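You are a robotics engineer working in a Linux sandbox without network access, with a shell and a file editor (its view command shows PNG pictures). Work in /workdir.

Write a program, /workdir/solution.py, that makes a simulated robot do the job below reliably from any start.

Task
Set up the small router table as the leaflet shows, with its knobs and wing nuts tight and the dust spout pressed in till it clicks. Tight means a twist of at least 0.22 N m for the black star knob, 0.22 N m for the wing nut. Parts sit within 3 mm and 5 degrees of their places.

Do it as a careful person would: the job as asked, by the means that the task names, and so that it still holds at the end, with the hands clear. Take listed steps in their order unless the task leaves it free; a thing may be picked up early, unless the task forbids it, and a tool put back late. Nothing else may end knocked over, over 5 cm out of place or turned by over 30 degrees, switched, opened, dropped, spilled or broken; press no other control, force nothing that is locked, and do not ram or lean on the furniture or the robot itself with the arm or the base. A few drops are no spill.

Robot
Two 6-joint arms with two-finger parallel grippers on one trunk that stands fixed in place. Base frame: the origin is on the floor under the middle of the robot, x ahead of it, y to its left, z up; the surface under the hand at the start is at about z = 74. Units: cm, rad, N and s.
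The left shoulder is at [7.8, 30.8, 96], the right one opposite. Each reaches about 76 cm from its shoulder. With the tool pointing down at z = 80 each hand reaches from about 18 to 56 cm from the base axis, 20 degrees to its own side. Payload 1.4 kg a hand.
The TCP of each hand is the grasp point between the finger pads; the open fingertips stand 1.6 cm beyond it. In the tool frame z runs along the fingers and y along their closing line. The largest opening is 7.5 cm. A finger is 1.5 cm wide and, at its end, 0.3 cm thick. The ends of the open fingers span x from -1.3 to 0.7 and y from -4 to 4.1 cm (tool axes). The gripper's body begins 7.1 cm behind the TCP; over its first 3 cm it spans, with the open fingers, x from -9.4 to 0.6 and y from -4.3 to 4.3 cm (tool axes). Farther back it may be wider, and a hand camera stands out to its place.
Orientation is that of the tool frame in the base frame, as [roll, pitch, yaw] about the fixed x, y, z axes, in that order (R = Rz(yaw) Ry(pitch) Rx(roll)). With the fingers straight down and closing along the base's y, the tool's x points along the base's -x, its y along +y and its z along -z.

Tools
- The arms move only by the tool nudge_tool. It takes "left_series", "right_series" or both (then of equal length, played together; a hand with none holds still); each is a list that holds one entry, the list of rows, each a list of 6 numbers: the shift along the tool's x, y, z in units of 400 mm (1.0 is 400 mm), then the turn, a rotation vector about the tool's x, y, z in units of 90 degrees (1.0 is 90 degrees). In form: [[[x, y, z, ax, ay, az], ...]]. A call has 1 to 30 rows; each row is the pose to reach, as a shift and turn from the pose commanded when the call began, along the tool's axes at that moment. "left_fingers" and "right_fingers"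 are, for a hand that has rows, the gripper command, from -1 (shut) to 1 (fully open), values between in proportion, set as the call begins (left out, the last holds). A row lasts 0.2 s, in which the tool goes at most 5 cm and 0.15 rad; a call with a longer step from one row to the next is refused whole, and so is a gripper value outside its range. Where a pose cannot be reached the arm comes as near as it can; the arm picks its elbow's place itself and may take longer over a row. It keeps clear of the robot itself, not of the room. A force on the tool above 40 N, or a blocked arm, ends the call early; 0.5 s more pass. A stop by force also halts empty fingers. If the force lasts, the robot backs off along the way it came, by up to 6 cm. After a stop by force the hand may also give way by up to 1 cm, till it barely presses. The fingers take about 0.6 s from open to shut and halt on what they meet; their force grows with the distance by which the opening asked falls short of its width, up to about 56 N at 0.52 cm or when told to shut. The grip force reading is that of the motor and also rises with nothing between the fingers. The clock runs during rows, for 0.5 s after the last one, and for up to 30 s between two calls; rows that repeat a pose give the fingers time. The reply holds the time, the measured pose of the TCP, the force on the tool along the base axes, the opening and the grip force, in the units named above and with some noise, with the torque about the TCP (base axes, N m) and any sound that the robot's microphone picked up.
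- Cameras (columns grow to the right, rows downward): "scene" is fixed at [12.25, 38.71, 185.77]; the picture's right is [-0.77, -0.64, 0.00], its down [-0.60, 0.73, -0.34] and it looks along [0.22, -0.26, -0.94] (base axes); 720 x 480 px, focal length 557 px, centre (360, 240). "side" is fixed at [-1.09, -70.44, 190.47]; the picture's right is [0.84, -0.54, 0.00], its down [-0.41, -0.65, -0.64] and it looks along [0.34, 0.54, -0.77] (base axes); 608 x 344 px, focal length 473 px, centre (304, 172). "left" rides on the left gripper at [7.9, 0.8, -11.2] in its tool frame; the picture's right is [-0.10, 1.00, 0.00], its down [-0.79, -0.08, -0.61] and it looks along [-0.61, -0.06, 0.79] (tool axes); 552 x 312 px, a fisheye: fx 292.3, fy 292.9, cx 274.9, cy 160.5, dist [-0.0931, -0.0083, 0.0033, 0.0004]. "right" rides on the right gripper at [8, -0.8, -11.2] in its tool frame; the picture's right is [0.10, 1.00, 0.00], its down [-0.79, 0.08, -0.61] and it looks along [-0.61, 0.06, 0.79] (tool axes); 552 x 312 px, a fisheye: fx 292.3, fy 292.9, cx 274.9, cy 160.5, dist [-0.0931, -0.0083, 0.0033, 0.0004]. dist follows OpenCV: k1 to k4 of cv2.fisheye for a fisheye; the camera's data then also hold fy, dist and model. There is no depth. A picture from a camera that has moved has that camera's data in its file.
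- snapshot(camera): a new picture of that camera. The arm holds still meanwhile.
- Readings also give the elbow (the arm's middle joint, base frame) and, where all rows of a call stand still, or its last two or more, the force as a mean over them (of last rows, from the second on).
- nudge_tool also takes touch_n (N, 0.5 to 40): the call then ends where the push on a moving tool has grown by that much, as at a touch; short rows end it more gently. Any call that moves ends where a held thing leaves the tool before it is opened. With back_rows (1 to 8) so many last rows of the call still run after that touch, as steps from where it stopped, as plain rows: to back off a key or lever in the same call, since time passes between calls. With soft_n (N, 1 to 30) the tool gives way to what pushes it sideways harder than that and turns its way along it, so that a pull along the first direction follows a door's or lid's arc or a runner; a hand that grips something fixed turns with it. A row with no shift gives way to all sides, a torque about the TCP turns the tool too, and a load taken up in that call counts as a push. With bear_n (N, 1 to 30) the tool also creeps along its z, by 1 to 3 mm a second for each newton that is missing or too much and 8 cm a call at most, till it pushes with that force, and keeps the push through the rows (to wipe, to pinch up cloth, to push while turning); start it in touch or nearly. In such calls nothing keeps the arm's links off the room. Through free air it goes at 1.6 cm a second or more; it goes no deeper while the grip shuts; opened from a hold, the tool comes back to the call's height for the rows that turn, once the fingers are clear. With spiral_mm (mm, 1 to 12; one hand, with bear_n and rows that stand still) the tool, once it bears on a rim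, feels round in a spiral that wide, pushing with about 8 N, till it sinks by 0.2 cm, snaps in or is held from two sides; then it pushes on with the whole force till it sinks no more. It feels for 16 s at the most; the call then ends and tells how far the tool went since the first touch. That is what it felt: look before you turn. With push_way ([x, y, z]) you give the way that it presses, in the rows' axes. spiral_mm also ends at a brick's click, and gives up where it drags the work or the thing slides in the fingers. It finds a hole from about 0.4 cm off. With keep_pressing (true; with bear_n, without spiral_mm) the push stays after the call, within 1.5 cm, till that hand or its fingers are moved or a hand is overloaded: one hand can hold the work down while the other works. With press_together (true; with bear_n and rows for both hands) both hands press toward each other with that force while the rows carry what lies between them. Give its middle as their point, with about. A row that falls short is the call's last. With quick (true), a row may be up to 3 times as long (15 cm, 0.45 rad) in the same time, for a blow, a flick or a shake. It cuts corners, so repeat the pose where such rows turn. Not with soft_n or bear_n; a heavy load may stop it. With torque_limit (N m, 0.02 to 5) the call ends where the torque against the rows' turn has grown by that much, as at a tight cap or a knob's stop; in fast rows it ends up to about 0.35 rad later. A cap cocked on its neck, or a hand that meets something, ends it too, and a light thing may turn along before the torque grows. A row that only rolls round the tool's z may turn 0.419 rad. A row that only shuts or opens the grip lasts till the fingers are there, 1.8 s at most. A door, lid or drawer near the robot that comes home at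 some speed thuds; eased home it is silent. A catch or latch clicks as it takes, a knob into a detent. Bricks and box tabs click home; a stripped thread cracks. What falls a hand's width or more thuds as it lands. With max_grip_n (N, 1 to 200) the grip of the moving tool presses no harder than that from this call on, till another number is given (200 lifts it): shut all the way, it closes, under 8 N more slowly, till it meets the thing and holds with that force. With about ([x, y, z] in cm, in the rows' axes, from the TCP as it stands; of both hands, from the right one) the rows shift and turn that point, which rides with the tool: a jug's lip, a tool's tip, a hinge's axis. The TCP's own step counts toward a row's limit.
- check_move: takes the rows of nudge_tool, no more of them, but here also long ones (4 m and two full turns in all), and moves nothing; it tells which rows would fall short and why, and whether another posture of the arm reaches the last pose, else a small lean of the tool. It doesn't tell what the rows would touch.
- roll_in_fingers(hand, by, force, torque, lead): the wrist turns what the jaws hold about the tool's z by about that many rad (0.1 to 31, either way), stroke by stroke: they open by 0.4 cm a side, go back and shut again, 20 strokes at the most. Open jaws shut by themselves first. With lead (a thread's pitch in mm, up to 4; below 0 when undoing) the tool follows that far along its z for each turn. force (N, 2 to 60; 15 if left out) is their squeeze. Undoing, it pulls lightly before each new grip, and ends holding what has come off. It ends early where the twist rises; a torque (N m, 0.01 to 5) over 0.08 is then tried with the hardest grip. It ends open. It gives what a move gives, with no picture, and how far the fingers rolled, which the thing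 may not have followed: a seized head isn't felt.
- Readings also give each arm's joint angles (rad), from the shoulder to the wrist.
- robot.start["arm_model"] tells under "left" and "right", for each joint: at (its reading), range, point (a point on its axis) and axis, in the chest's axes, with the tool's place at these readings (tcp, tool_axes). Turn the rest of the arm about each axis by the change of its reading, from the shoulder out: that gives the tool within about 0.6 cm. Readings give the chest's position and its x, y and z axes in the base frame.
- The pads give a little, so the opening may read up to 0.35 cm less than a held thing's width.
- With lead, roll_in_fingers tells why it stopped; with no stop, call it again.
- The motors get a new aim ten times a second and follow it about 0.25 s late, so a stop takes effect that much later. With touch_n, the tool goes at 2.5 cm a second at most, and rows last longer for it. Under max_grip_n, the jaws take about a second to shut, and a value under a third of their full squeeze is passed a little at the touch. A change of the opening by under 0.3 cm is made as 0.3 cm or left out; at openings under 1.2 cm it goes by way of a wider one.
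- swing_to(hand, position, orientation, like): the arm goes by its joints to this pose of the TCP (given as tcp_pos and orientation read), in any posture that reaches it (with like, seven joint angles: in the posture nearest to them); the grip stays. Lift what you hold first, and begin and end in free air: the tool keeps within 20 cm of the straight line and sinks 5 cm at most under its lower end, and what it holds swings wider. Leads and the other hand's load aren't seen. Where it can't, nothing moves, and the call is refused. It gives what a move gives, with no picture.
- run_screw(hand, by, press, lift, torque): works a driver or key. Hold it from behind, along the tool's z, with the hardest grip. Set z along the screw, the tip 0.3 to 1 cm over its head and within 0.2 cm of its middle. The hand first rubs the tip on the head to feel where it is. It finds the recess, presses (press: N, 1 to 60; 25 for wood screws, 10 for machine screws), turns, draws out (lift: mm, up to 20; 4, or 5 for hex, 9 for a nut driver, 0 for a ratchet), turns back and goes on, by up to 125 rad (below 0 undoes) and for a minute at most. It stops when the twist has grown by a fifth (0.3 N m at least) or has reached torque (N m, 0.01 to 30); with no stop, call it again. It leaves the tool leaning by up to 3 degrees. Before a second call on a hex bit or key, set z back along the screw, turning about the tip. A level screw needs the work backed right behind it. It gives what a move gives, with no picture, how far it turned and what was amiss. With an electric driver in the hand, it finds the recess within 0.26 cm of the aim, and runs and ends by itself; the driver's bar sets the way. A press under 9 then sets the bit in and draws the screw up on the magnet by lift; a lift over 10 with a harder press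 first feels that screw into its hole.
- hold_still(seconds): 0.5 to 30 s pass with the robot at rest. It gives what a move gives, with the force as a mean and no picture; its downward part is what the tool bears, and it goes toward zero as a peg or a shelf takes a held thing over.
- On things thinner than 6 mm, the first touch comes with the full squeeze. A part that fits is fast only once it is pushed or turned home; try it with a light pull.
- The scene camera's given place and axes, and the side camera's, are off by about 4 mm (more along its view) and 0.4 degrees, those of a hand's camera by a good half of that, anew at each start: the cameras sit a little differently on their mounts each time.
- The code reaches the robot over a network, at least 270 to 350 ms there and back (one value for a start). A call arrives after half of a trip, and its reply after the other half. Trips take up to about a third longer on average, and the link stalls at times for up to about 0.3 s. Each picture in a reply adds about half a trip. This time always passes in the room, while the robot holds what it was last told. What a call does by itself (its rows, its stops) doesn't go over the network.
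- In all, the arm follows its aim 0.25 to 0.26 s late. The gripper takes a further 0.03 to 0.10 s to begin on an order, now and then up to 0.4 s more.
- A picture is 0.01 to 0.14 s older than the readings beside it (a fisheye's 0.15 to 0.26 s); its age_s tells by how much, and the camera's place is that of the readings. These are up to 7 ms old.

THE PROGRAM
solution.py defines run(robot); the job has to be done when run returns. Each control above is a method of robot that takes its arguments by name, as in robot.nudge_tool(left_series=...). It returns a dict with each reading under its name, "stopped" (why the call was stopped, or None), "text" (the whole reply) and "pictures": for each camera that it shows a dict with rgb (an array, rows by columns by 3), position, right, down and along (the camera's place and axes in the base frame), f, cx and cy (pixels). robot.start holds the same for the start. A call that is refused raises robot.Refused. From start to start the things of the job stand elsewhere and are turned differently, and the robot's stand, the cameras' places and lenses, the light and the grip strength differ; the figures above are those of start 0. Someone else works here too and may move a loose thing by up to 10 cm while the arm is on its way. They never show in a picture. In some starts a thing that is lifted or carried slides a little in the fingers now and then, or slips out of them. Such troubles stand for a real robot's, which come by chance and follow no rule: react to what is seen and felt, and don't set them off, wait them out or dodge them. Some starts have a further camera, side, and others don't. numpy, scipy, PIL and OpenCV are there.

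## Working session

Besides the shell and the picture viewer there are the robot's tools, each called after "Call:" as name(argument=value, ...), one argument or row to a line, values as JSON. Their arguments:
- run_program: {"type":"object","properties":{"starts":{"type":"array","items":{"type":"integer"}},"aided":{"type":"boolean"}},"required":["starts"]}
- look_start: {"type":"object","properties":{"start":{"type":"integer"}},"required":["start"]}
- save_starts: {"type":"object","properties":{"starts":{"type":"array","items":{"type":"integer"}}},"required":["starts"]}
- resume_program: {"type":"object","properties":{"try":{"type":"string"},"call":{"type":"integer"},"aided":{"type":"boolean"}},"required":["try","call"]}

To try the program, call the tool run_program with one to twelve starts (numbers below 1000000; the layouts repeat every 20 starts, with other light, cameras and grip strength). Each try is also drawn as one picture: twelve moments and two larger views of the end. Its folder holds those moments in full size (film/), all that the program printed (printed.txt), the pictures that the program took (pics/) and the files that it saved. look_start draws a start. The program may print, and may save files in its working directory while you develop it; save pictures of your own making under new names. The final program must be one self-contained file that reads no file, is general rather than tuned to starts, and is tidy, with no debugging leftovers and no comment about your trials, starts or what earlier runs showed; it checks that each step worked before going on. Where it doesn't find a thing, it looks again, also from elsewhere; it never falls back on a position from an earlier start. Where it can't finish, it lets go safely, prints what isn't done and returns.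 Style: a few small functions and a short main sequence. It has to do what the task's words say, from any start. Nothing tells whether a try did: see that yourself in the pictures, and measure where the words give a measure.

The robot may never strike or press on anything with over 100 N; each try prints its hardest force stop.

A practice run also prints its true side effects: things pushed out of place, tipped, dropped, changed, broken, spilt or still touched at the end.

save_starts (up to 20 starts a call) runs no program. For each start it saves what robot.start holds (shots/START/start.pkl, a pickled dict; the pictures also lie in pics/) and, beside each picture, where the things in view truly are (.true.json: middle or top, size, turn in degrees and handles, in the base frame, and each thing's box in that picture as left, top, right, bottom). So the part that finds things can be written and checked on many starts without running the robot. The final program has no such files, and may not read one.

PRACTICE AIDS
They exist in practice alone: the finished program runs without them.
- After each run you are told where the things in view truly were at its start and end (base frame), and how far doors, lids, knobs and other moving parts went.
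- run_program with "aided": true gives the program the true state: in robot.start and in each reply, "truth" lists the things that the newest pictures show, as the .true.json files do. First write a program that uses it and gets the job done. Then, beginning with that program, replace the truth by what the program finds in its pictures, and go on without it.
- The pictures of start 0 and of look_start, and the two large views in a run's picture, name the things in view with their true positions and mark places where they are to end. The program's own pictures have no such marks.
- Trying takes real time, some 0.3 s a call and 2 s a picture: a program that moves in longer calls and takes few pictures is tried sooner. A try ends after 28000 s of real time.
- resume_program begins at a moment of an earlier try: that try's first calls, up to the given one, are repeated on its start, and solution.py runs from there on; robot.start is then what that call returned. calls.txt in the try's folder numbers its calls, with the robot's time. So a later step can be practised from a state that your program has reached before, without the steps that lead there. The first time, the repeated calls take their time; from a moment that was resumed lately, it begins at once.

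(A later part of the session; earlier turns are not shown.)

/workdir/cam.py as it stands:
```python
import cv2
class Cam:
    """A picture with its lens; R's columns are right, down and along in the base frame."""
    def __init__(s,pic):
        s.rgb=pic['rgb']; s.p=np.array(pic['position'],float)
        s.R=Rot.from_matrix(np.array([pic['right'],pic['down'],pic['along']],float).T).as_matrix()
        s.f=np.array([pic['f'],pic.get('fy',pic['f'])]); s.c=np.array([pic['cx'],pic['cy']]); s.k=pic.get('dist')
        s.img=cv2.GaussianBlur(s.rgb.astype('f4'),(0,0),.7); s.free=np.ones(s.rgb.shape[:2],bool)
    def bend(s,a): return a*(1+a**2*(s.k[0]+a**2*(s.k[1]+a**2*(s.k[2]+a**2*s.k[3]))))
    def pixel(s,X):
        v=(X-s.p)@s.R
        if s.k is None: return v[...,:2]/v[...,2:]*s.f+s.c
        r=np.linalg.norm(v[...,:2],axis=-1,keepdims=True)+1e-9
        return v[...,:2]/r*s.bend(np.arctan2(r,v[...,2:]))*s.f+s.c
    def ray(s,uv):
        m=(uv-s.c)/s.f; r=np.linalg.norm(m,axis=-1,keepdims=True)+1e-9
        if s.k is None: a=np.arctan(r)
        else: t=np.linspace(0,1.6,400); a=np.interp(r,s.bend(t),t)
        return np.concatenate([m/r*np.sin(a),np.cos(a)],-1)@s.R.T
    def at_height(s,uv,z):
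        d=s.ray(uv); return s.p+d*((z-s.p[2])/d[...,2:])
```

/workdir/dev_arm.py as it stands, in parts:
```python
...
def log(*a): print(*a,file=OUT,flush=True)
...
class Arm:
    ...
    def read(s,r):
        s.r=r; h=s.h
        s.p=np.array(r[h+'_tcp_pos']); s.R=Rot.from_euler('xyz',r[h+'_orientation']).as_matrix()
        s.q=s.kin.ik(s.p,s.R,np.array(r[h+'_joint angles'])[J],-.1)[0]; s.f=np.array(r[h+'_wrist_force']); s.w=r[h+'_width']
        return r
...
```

```bash
cd /workdir; sed -n 31,40p /tmp/top.txt; python3 - <<'E'
exec(open('devlib.py').read())
np.set_printoptions(precision=1)
for st in (0,3,4,5):
    print(open(f'runs/007_start{st}/log.txt').read()[:400])
    L=pickle.load(open(f'runs/007_start{st}/log.pkl','rb'))[0]
    for tag in ('go0','fix0','fix1','fix2'):
        l=[x for x in L if x['tag']==tag and x['h']=='left']
        if l:
            e=np.array([x['err'] for x in l])*10; dq=np.array([x['q']-x['want'] for x in l])*1000
            print(st,tag,len(l),'rms mm',np.sqrt((e**2).mean(0)),'med xy',np.median(np.hypot(e[:,0],e[:,1])).round(1),'max',np.abs(e).max(0),'dq mean',dq.mean(0),'sd',dq.std(0))
E
```

```text
%Cpu(s):  0.0 us,  0.0 sy,  0.0 ni,100.0 id,  0.0 wa,  0.0 hi,  0.0 si,  0.0 st 
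MiB Mem :   3984.7 total,   3861.4 free,    219.3 used,     54.5 buff/cache     
MiB Swap:      0.0 total,      0.0 free,      0.0 used.   3765.4 avail Mem 

  PID USER      PR  NI    VIRT    RES    SHR S  %CPU  %MEM     TIME+ COMMAND
    1 root      10 -10   64800  12912  10072 S   0.0   0.3   0:08.98 process_a+
    2 root      20   0       0      0      0 S   0.0   0.0   0:00.00 kthreadd
    3 root      20   0       0      0      0 S   0.0   0.0   0:00.00 pool_work+
    4 root       0 -20       0      0      0 I   0.0   0.0   0:00.00 kworker/R+
    5 root       0 -20       0      0      0 I   0.0   0.0   0:00.00 kworker/R+
A

0 go0 27 rms mm [1.5 0.9 0.8] med xy 1.5 max [2.5 2.4 1.8] dq mean [-0.9  0.5 -0.7  1.1 -0.2 -0.7] sd [1.7 3.5 6.5 6.8 2.8 2.1]
0 fix0 22 rms mm [1.2 0.9 1.1] med xy 1.3 max [3.  1.9 2.7] dq mean [ 0.2 -0.2  1.   0.2 -0.7 -0.2] sd [2.2 3.5 5.1 5.1 1.2 3. ]
0 fix1 22 rms mm [1.  0.7 0.6] med xy 1.0 max [2.3 1.7 1.4] dq mean [-0.1  0.1  0.2  1.   0.3 -0.1] sd [1.4 1.9 3.2 4.7 2.5 1.3]
0 fix2 22 rms mm [1.1 0.8 0.9] med xy 1.1 max [2.6 1.2 2.3] dq mean [-0.4 -0.3 -0.5  1.   0.1  0.2] sd [2.1 2.2 3.8 4.9 1.5 1.7]
B

3 go0 16 rms mm [2.1 0.8 2.1] med xy 1.4 max [4.7 2.2 7.1] dq mean [-1.9 -1.   0.3 -0.6 -1.2 -2.4] sd [2.3 4.9 7.9 5.3 4.4 3.3]
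3 fix0 22 rms mm [2.  0.7 1.7] med xy 2.0 max [3.6 1.6 3.9] dq mean [-1.1  2.2  3.5  3.6 -0.5  1. ] sd [1.5 3.7 5.4 3.  1.2 2.3]
3 fix1 22 rms mm [1.3 0.9 1. ] med xy 1.3 max [3.8 2.2 1.9] dq mean [-0.1 -0.5  1.4 -0.5 -0.6 -0.6] sd [2.1 4.8 7.4 4.5 1.1 4.1]
3 fix2 22 rms mm [1.3 0.6 1.2] med xy 1.1 max [3.5 1.1 3.7] dq mean [ 0.6  0.6 -1.6  0.1 -0.   0. ] sd [1.5 5.7 8.6 5.8 1.2 3.8]
C

4 go0 16 rms mm [1.8 1.  0.8] med xy 2.0 max [3.2 2.  1.3] dq mean [-0.4  2.3 -3.2  6.4  0.3  0.1] sd [1.5 3.4 4.5 5.6 4.7 3.9]
4 fix0 22 rms mm [1.4 0.8 2.7] med xy 1.4 max [3.  2.  5.4] dq mean [ 0.7  3.6 -0.4 -1.3  0.8  1.1] sd [1.9 7.7 5.6 3.8 2.9 2.2]
4 fix1 22 rms mm [1.2 0.4 1.4] med xy 0.7 max [2.9 0.9 4. ] dq mean [-0.   2.7 -0.5 -1.   0.2  0.7] sd [0.8 2.3 4.5 2.8 1.4 1.6]
4 fix2 22 rms mm [1.  0.5 1. ] med xy 0.7 max [2.2 1.6 2.4] dq mean [ 0.2  1.   0.  -0.6 -0.2  0.2] sd [1.2 2.8 5.4 3.  1.3 1.9]
D

5 go0 16 rms mm [1.1 0.7 0.8] med xy 1.2 max [2.  1.2 2.1] dq mean [-0.6  1.1  0.4  1.3 -0.8 -0.1] sd [2.1 3.3 3.6 4.4 2.1 2.3]
5 fix0 22 rms mm [0.9 0.8 1.1] med xy 1.0 max [1.8 1.7 2.2] dq mean [-0.8 -0.2  2.1 -4.3 -0.1  1.3] sd [1.9 2.5 3.5 2.7 1.3 1.8]
5 fix1 22 rms mm [0.8 0.8 1.5] med xy 0.9 max [2.3 2.4 3.5] dq mean [-0.7  1.8 -0.3  0.3 -0.5 -0.7] sd [1.5 5.9 8.9 6.  1.2 3.7]
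5 fix2 22 rms mm [1.  0.9 1.2] med xy 1.0 max [2.6 2.1 2.6] dq mean [ 0.1 -0.4 -0.1 -0.  -0.1  0.9] sd [ 2.5  7.  10.5  5.7  1.1  3. ]
```

```bash
cd /workdir && ls && wc -l *.py && cat kin.py dev_arm.py
```

```text
ba.py
body.py
cam.py
dev_arm.py
devlib.py
kin.py
main.py
pics
plot.py
runs
shots
solution.py
start0
t1.py
t2.py
t3.py
tablefits.pkl
tablefits2.pkl
view
   45 ba.py
   68 body.py
   21 cam.py
   56 dev_arm.py
   32 devlib.py
   34 kin.py
   44 main.py
   22 plot.py
  134 solution.py
   37 t1.py
   25 t2.py
   30 t3.py
  548 total
import numpy as np
from scipy.spatial import ConvexHull
from scipy.spatial.transform import Rotation as Rot
def rv(v): return Rot.from_rotvec(v).as_matrix()
def Rz(a): return rv([0,0,a])
def Ry(a): return rv([0,a,0])
def Rx(a): return rv([a,0,0])
DOWN=np.diag([-1.,1,-1])
J=[0,1,3,4,5,6]
class Kin:
    def __init__(s,start,h):
        m=start['arm_model'][h]; c=np.array(start['chest position'])
        s.at=np.array(m['at'])[J]; s.rng=np.array(m['range'])[J]
        s.pt=np.array(m['point'])[J]+c; s.ax=np.array(m['axis'])[J]; s.ax/=np.linalg.norm(s.ax,axis=1)[:,None]
        s.tcp=np.array(m['tcp'])+c; s.R0=Rot.from_matrix(np.array(m['tool_axes']).T).as_matrix()
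    def fk(s,q,full=False):
        R=np.eye(3); t=np.zeros(3); P=[];A=[]
        for i in range(6):
            p=R@s.pt[i]+t; a=R@s.ax[i]; P.append(p);A.append(a)
            M=rv(a*(q[i]-s.at[i])); R=M@R; t=M@(t-p)+p
        p=R@s.tcp+t
        if full: return p,R@s.R0,np.array(P),np.array(A)
        return p,R@s.R0
    def ik(s,p,R,q=None,margin=0.04):
        q=np.array(s.at if q is None else q,float)
        for it in range(60):
            p0,R0,P,A=s.fk(q,True)
            e=np.r_[p-p0,20*Rot.from_matrix(R@R0.T).as_rotvec()]
            if np.linalg.norm(e)<0.002: break
            Jm=np.vstack([np.cross(A,p0-P).T,20*A.T])
            dq=np.linalg.solve(Jm.T@Jm+0.5*np.eye(6),Jm.T@e)
            dq*=min(1,0.4/np.abs(dq).max())
            q=np.clip(q+dq,s.rng[:,0]+margin,s.rng[:,1]-margin)
        return q,np.linalg.norm(e)
import pickle
LOG=[]; OUT=open('log.txt','w')
np.set_printoptions(precision=2,suppress=True,linewidth=170)
def log(*a): print(*a,file=OUT,flush=True)
def logR(R): return Rot.from_matrix(R).as_rotvec()
class Arm:
    def __init__(s,robot,h):
        s.robot=robot; s.h=h; s.kin=Kin(robot.start,h); s.q=s.kin.at.copy(); s.read(robot.start)
        s.bias=np.zeros(6); s.way=np.zeros(6)
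        s.sync()
    def lag(s,q,way):
        r=26.4*np.sin(q[1])+25.2*np.sin(q[1]+q[2]-.24)+2-24
        return s.bias+np.where(way>0,[6,17+.5*r,15,24,16,16],np.where(way<0,[-6,-22-.8*r,-21,-23,-16,-16],[0,-2.5-.15*r,-3,0,0,0]))/1000
    def read(s,r):
        s.r=r; h=s.h
        s.p=np.array(r[h+'_tcp_pos']); s.R=Rot.from_euler('xyz',r[h+'_orientation']).as_matrix()
        s.q=s.kin.ik(s.p,s.R,np.array(r[h+'_joint angles'])[J],-.1)[0]; s.f=np.array(r[h+'_wrist_force']); s.w=r[h+'_width']
        return r
    def sync(s):
        s.cp,s.cR,s.cq=s.p,s.R,s.q
        s.read(s.robot.swing_to(hand=s.h,position=s.p.tolist(),orientation=Rot.from_matrix(s.R).as_euler('xyz').tolist()))
    def send(s,cqs,**kw):
        poses=[]; prev=s.cq
        for q in cqs:
            q=np.clip(q,s.kin.rng[:,0]+.004,s.kin.rng[:,1]-.004)
            p0,R0=s.kin.fk(prev); p1,R1=s.kin.fk(q)
            n=int(max(np.linalg.norm(p1-p0)/4.7,np.linalg.norm(logR(R0.T@R1))/.14))+1
            poses+=[prev+(q-prev)*k/n for k in range(1,n+1)]; prev=q
        if 'fingers' in kw: kw[s.h+'_fingers']=kw.pop('fingers')
        for i in range(0,len(poses),30):
            ch=[s.kin.fk(q) for q in poses[i:i+30]]
            rows=[np.r_[s.cR.T@(p-s.cp)/40,logR(s.cR.T@R)/(np.pi/2)].tolist() for p,R in ch]
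            s.read(s.robot.nudge_tool(**{s.h+'_series':[rows]},**kw)); s.cp,s.cR=ch[-1]; s.cq=poses[i:i+30][-1]
            odd=[(k,v) for k,v in s.r.items() if 'reach' in k]
            if s.r['stopped'] or odd: log('STOP',s.r['stopped'],odd); s.sync(); return False
        return True
    def follow(s,qs,tag='',hold=1,**kw):
        q0=s.q; prev=s.q; way=np.zeros(6); out=[]; run=np.zeros(6)
        for q in qs:
            d=q-prev; mv=np.abs(d)>.001
            run=np.where(mv&(np.sign(d)!=way),0,run)+d*mv
            way=np.where(mv,np.sign(d),way); prev=np.where(mv,q,prev)
            out.append(q+s.lag(q,way))
        ok=s.send(out+[out[-1]]*hold,**kw); s.way=way
        s.note(tag,q0,qs[-1],way,run)
    def note(s,tag,q0,want,way,run=None):
        LOG.append(dict(h=s.h,tag=tag,q0=q0,want=want,cq=s.cq,q=s.q,way=way,run=run,t=s.r['time_s'],f=s.f,err=s.p-s.kin.fk(want)[0]))
    def line(s,p,R,step=4):
        w=logR(R@s.R.T); d=p-s.p; n=int(1.5*max(np.linalg.norm(d)/step,np.linalg.norm(w)/0.12))+2
        qs=[];q=s.q
        for k in range(1,n+1):
            t=k/n; t=t*t*(3-2*t)
            q=s.kin.ik(s.p+d*t,rv(w*t)@s.R,q)[0]; qs.append(q)
        return qs
    def go(s,p,R,n=1,**kw):
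        for i in range(n): s.follow(s.line(p,R),tag='go%d'%i,**kw)
```

```bash
cd /workdir && cat cam.py body.py devlib.py plot.py
```

```text
import cv2
class Cam:
    """A picture with its lens; R's columns are right, down and along in the base frame."""
    def __init__(s,pic):
        s.rgb=pic['rgb']; s.p=np.array(pic['position'],float)
        s.R=Rot.from_matrix(np.array([pic['right'],pic['down'],pic['along']],float).T).as_matrix()
        s.f=np.array([pic['f'],pic.get('fy',pic['f'])]); s.c=np.array([pic['cx'],pic['cy']]); s.k=pic.get('dist')
        s.img=cv2.GaussianBlur(s.rgb.astype('f4'),(0,0),.7); s.free=np.ones(s.rgb.shape[:2],bool)
    def bend(s,a): return a*(1+a**2*(s.k[0]+a**2*(s.k[1]+a**2*(s.k[2]+a**2*s.k[3]))))
    def pixel(s,X):
        v=(X-s.p)@s.R
        if s.k is None: return v[...,:2]/v[...,2:]*s.f+s.c
        r=np.linalg.norm(v[...,:2],axis=-1,keepdims=True)+1e-9
        return v[...,:2]/r*s.bend(np.arctan2(r,v[...,2:]))*s.f+s.c
    def ray(s,uv):
        m=(uv-s.c)/s.f; r=np.linalg.norm(m,axis=-1,keepdims=True)+1e-9
        if s.k is None: a=np.arctan(r)
        else: t=np.linspace(0,1.6,400); a=np.interp(r,s.bend(t),t)
        return np.concatenate([m/r*np.sin(a),np.cos(a)],-1)@s.R.T
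    def at_height(s,uv,z):
        d=s.ray(uv); return s.p+d*((z-s.p[2])/d[...,2:])
def unit(v): return v/(np.linalg.norm(v,axis=-1,keepdims=True)+1e-12)
def pose(p=(0,0,0),R=np.eye(3)):
    T=np.eye(4); T[:3,:3]=R; T[:3,3]=p; return T
def at(T,X): return np.asarray(X,float)@T[:3,:3].T+T[:3,3]
inv=np.linalg.inv
def ring(r,x=0,y=0,n=24):
    a=np.arange(n)*2*np.pi/n; return np.c_[x+r*np.cos(a),y+r*np.sin(a)]
def oblong(x0,x1,y0,y1): return np.array([[x0,y0],[x1,y0],[x1,y1],[x0,y1]],float)
class Body:
    """Edge samples (place, tangent, the normals of both faces, kind) and convex solids."""
    def __init__(s,step): s.step=step; s.E=np.zeros((0,13)); s.solids=[]
    def edge(s,a,b,n1,n2,kind,T):
        n=max(1,round(np.linalg.norm(b-a)/s.step)); X=a+(b-a)*((np.arange(n)+.5)/n)[:,None]
        v=np.array([unit(b-a),n1,n2])@T[:3,:3].T
        s.E=np.vstack([s.E,np.c_[at(T,X),np.tile(np.r_[v.ravel(),kind],(n,1))]])
    def prism(s,poly,z0,z1,T=np.eye(4),kind=0):
        up=np.array([0,0,1.]); A=np.c_[poly,np.zeros(len(poly))]; B=np.roll(A,-1,0); N=unit(np.cross(B-A,up))
        for a,b,n,m in zip(A,B,N,np.roll(N,1,0)):
            s.edge(a+up*z1,b+up*z1,up,n,kind,T); s.edge(a+up*z0,b+up*z0,-up,n,kind,T)
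            s.edge(a+up*z0,a+up*z1,n,m,kind+.5*(n@m>.8),T)
        P=at(T,np.vstack([A+up*z0,A+up*z1]))
        s.solids.append(np.unique(ConvexHull(P).equations.round(6),axis=0)); return s
    def mark(s,poly,z,T=np.eye(4),kind=1):
        up=np.array([0,0,1.]); A=np.c_[poly,np.full(len(poly),z)]
        for a,b in zip(A,np.roll(A,-1,0)): s.edge(a,b,up,up,kind,T)
        return s
    def hides(s,eye,X,slack=.04):
        """Which of the points X (body frame) lie behind or in the body, seen from eye."""
        out=np.zeros(len(X),bool)
        for H in s.solids:
            d0=H[:,:3]@eye+H[:,3]+slack; dd=(X-eye)@H[:,:3].T; dd[np.abs(dd)<1e-9]=1e-9; t=-d0/dd
            out|=np.where(dd<0,t,0).max(1)<np.where(dd>0,t,1).min(1).clip(None,1)
        return out
    def seen(s,cam,T,others=()):
        eye=at(inv(T),cam.p); E=s.E; v=unit(eye-E[:,:3]); a=(E[:,6:9]*v).sum(1); b=(E[:,9:12]*v).sum(1)
        lo,hi=np.minimum(a,b),np.maximum(a,b)
        E=E[np.where(E[:,12]%1>0,(lo<0)&(hi>0),(hi>.12)&((lo<0)|(lo>.12)))]
        E=E[~s.hides(eye,E[:,:3])]
        for body,To in others: E=E[~body.hides(at(inv(To),cam.p),at(inv(To)@T,E[:,:3]),-.12)]
        uv=cam.pixel(at(T,E[:,:3])); h,w=cam.rgb.shape[:2]
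        ok=(uv>3).all(1)&(uv<[w-4,h-4]).all(1); E,uv=E[ok],uv[ok]
        return E[cam.free[uv[:,1].astype(int),uv[:,0].astype(int)]]
def normals(cam,T,E):
    X=at(T,E[:,:3]); uv=cam.pixel(X); t=cam.pixel(X+.01*E[:,3:6]@T[:3,:3].T)-uv
    return X,uv,unit(t[:,::-1]*[1,-1])
def sample(img,uv): return cv2.remap(img,uv[...,0].astype('f4'),uv[...,1].astype('f4'),cv2.INTER_LINEAR,borderMode=cv2.BORDER_REPLICATE)
def offsets(cam,uv,n,sigma):
    """How far along n the nearest clear edge lies from uv, and how strong it is."""
    t=np.arange(-round(5*sigma)-3,round(5*sigma)+4)*.5
    P=sample(cam.img,uv[:,None]+t[:,None]*n[:,None]); g=np.linalg.norm(P[:,2:]-P[:,:-2],axis=2)
    a,b,c=g[:,:-2],g[:,1:-1],g[:,2:]; t=t[2:-2]
    k=(np.sqrt(b)*((b>=a)&(b>c))*np.exp(-.5*(t/sigma)**2)).argmax(1); i=np.arange(len(k)); a,b,c=a[i,k],b[i,k],c[i,k]
    return t[k]+.25*((a-c)/np.minimum(a-2*b+c,-1e-6)).clip(-1,1),(b/12-.35).clip(0,1)*((b>=a)&(b>c))
def jac(cam,X,uv,n,o):
    G=np.stack([((cam.pixel(X+.01*e)-uv)*n).sum(1)/.01 for e in np.eye(3)],1)
    return np.c_[G,np.cross(X-o,G)]
def moved(T,x): return pose(T[:3,3]+x[:3],rv(x[3:])@T[:3,:3])
def between(T0,T): return np.r_[T[:3,3]-T0[:3,3],Rot.from_matrix(T[:3,:3]@T0[:3,:3].T).as_rotvec()]
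def refine(body,cam,T,sd,others=(),T0=None,sigmas=(4,3,2,1.5,1,1)):
    T0=T if T0 is None else T0; W=np.diag(1/np.square(sd))
    for sigma in sigmas:
        E=body.seen(cam,T,others)
        if len(E)<8: return T,0,W
        X,uv,n=normals(cam,T,E); d,w=offsets(cam,uv,n,sigma); A=jac(cam,X,uv,n,T[:3,3]); x=np.zeros(6); e=between(T0,T)
        for _ in range(4):
            u=w/(1+((d-A@x)/(.5*sigma))**2)**2; H=(A.T*u)@A+W; x=np.linalg.solve(H,A.T@(u*d)-W@e)
        T=moved(T,x)
    return T,(w*(np.abs(d-A@x)<.8)).mean(),H
import pickle,json,glob
exec(open('/workdir/kin.py').read()); exec(open('/workdir/cam.py').read())
exec(open('/workdir/body.py').read())
from plot import *
np.set_printoptions(precision=2,suppress=True,linewidth=170)
def rect(cam,c,yaw,z,W,H,s=30,grid_=True):
    xs=(np.arange(int(W*s))+.5)/s-W/2; ys=H/2-(np.arange(int(H*s))+.5)/s
    X,Y=np.meshgrid(xs,ys); P=np.stack([X,Y,0*X],-1)@Rz(yaw).T+[c[0],c[1],z]
    uv=cam.pixel(P).astype('float32'); im=cv2.remap(cam.rgb[:,:,::-1].copy(),uv[...,0],uv[...,1],cv2.INTER_CUBIC)
    if grid_:
        for x in range(-int(W/2),int(W/2)+1):
            for y in range(-int(H/2),int(H/2)+1):
                cv2.circle(im,(int((x+W/2)*s),int((H/2-y)*s)),2 if x%5==0 and y%5==0 else 1,(255,0,255),-1)
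    return im
def things(tr):
    T={}
    for t in (tr['things'] if isinstance(tr,dict) else tr): T.setdefault(t['name'].split()[-1],[]).append(t)
    return T

def overlay(cam,items,s=2,crop=None):
    im=cv2.resize(cam.rgb[:,:,::-1].copy(),None,fx=s,fy=s,interpolation=cv2.INTER_CUBIC)
    for i,(b,T) in enumerate(items):
        E=b.seen(cam,T,[x for k,x in enumerate(items) if k!=i])
        for u in cam.pixel(at(T,E[:,:3])): cv2.circle(im,(int((u[0]+.5)*s*8),int((u[1]+.5)*s*8)),6,[(255,0,255),(255,255,0),(255,0,0),(0,0,255)][i%4],-1,cv2.LINE_AA,3)
    if crop is not None:
        c,r=crop; u=cam.pixel(np.array(c,float)); im=cv2.getRectSubPix(im,(int(2*r*s),int(2*r*s)),(float(u[0]*s),float(u[1]*s)))
    return im
def rough_mask(cam):
    m=np.zeros(cam.rgb.shape[:2],np.uint8)
    for P in ([[185,112],[215,112],[222,240],[90,312],[95,225]],[[335,103],[362,103],[465,222],[465,312],[335,240]],[[95,232],[465,232],[465,312],[95,312]]): cv2.fillPoly(m,[np.array(P)],1)
    v,u=np.indices(m.shape); cam.free=(m==0)&(np.hypot(u-cam.c[0],v-cam.c[1])<272)
    return cam
import cv2,numpy as np
def panel(series,title='',size=(420,300),xl=None,yl=None,line=False):
    im=np.full((size[1],size[0],3),255,np.uint8)
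    X=np.concatenate([np.ravel(s[0]) for s in series]);Y=np.concatenate([np.ravel(s[1]) for s in series])
    xl=xl or (X.min()-1e-9,X.max()+1e-9); yl=yl or (Y.min()-1e-9,Y.max()+1e-9)
    f=lambda x,y:(int(40+(x-xl[0])/(xl[1]-xl[0])*(size[0]-50)),int(size[1]-20-(y-yl[0])/(yl[1]-yl[0])*(size[1]-40)))
    for t in np.linspace(0,1,5):
        y=yl[0]+t*(yl[1]-yl[0]); x=xl[0]+t*(xl[1]-xl[0])
        cv2.line(im,f(xl[0],y),f(xl[1],y),(220,)*3); cv2.putText(im,f'{y:.3g}',(0,f(x,y)[1]),0,.35,(0,0,0))
        cv2.line(im,f(x,yl[0]),f(x,yl[1]),(220,)*3); cv2.putText(im,f'{x:.3g}',(f(x,y)[0]-12,size[1]-5),0,.35,(0,0,0))
    C=[(200,0,0),(0,0,220),(0,150,0),(0,150,200),(150,0,150),(150,150,0),(0,0,0),(120,120,120)]
    for i,s in enumerate(series):
        P=[f(x,y) for x,y in zip(np.ravel(s[0]),np.ravel(s[1])) if np.isfinite(y)]
        for p in P: cv2.circle(im,p,2,C[i%8],-1)
        if line and P: cv2.polylines(im,[np.array(P)],False,C[i%8])
    cv2.putText(im,title,(45,12),0,.45,(0,0,0)); return im
def grid(ims,n,path):
    ims=list(ims)
    h=max(i.shape[0] for i in ims);w=max(i.shape[1] for i in ims)
    ims=[np.pad(i,((0,h-i.shape[0]),(0,w-i.shape[1]),(0,0))) for i in ims]
    while len(ims)%n: ims.append(np.zeros_like(ims[0]))
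    cv2.imwrite(path,np.vstack([np.hstack(ims[k:k+n]) for k in range(0,len(ims),n)]))
```

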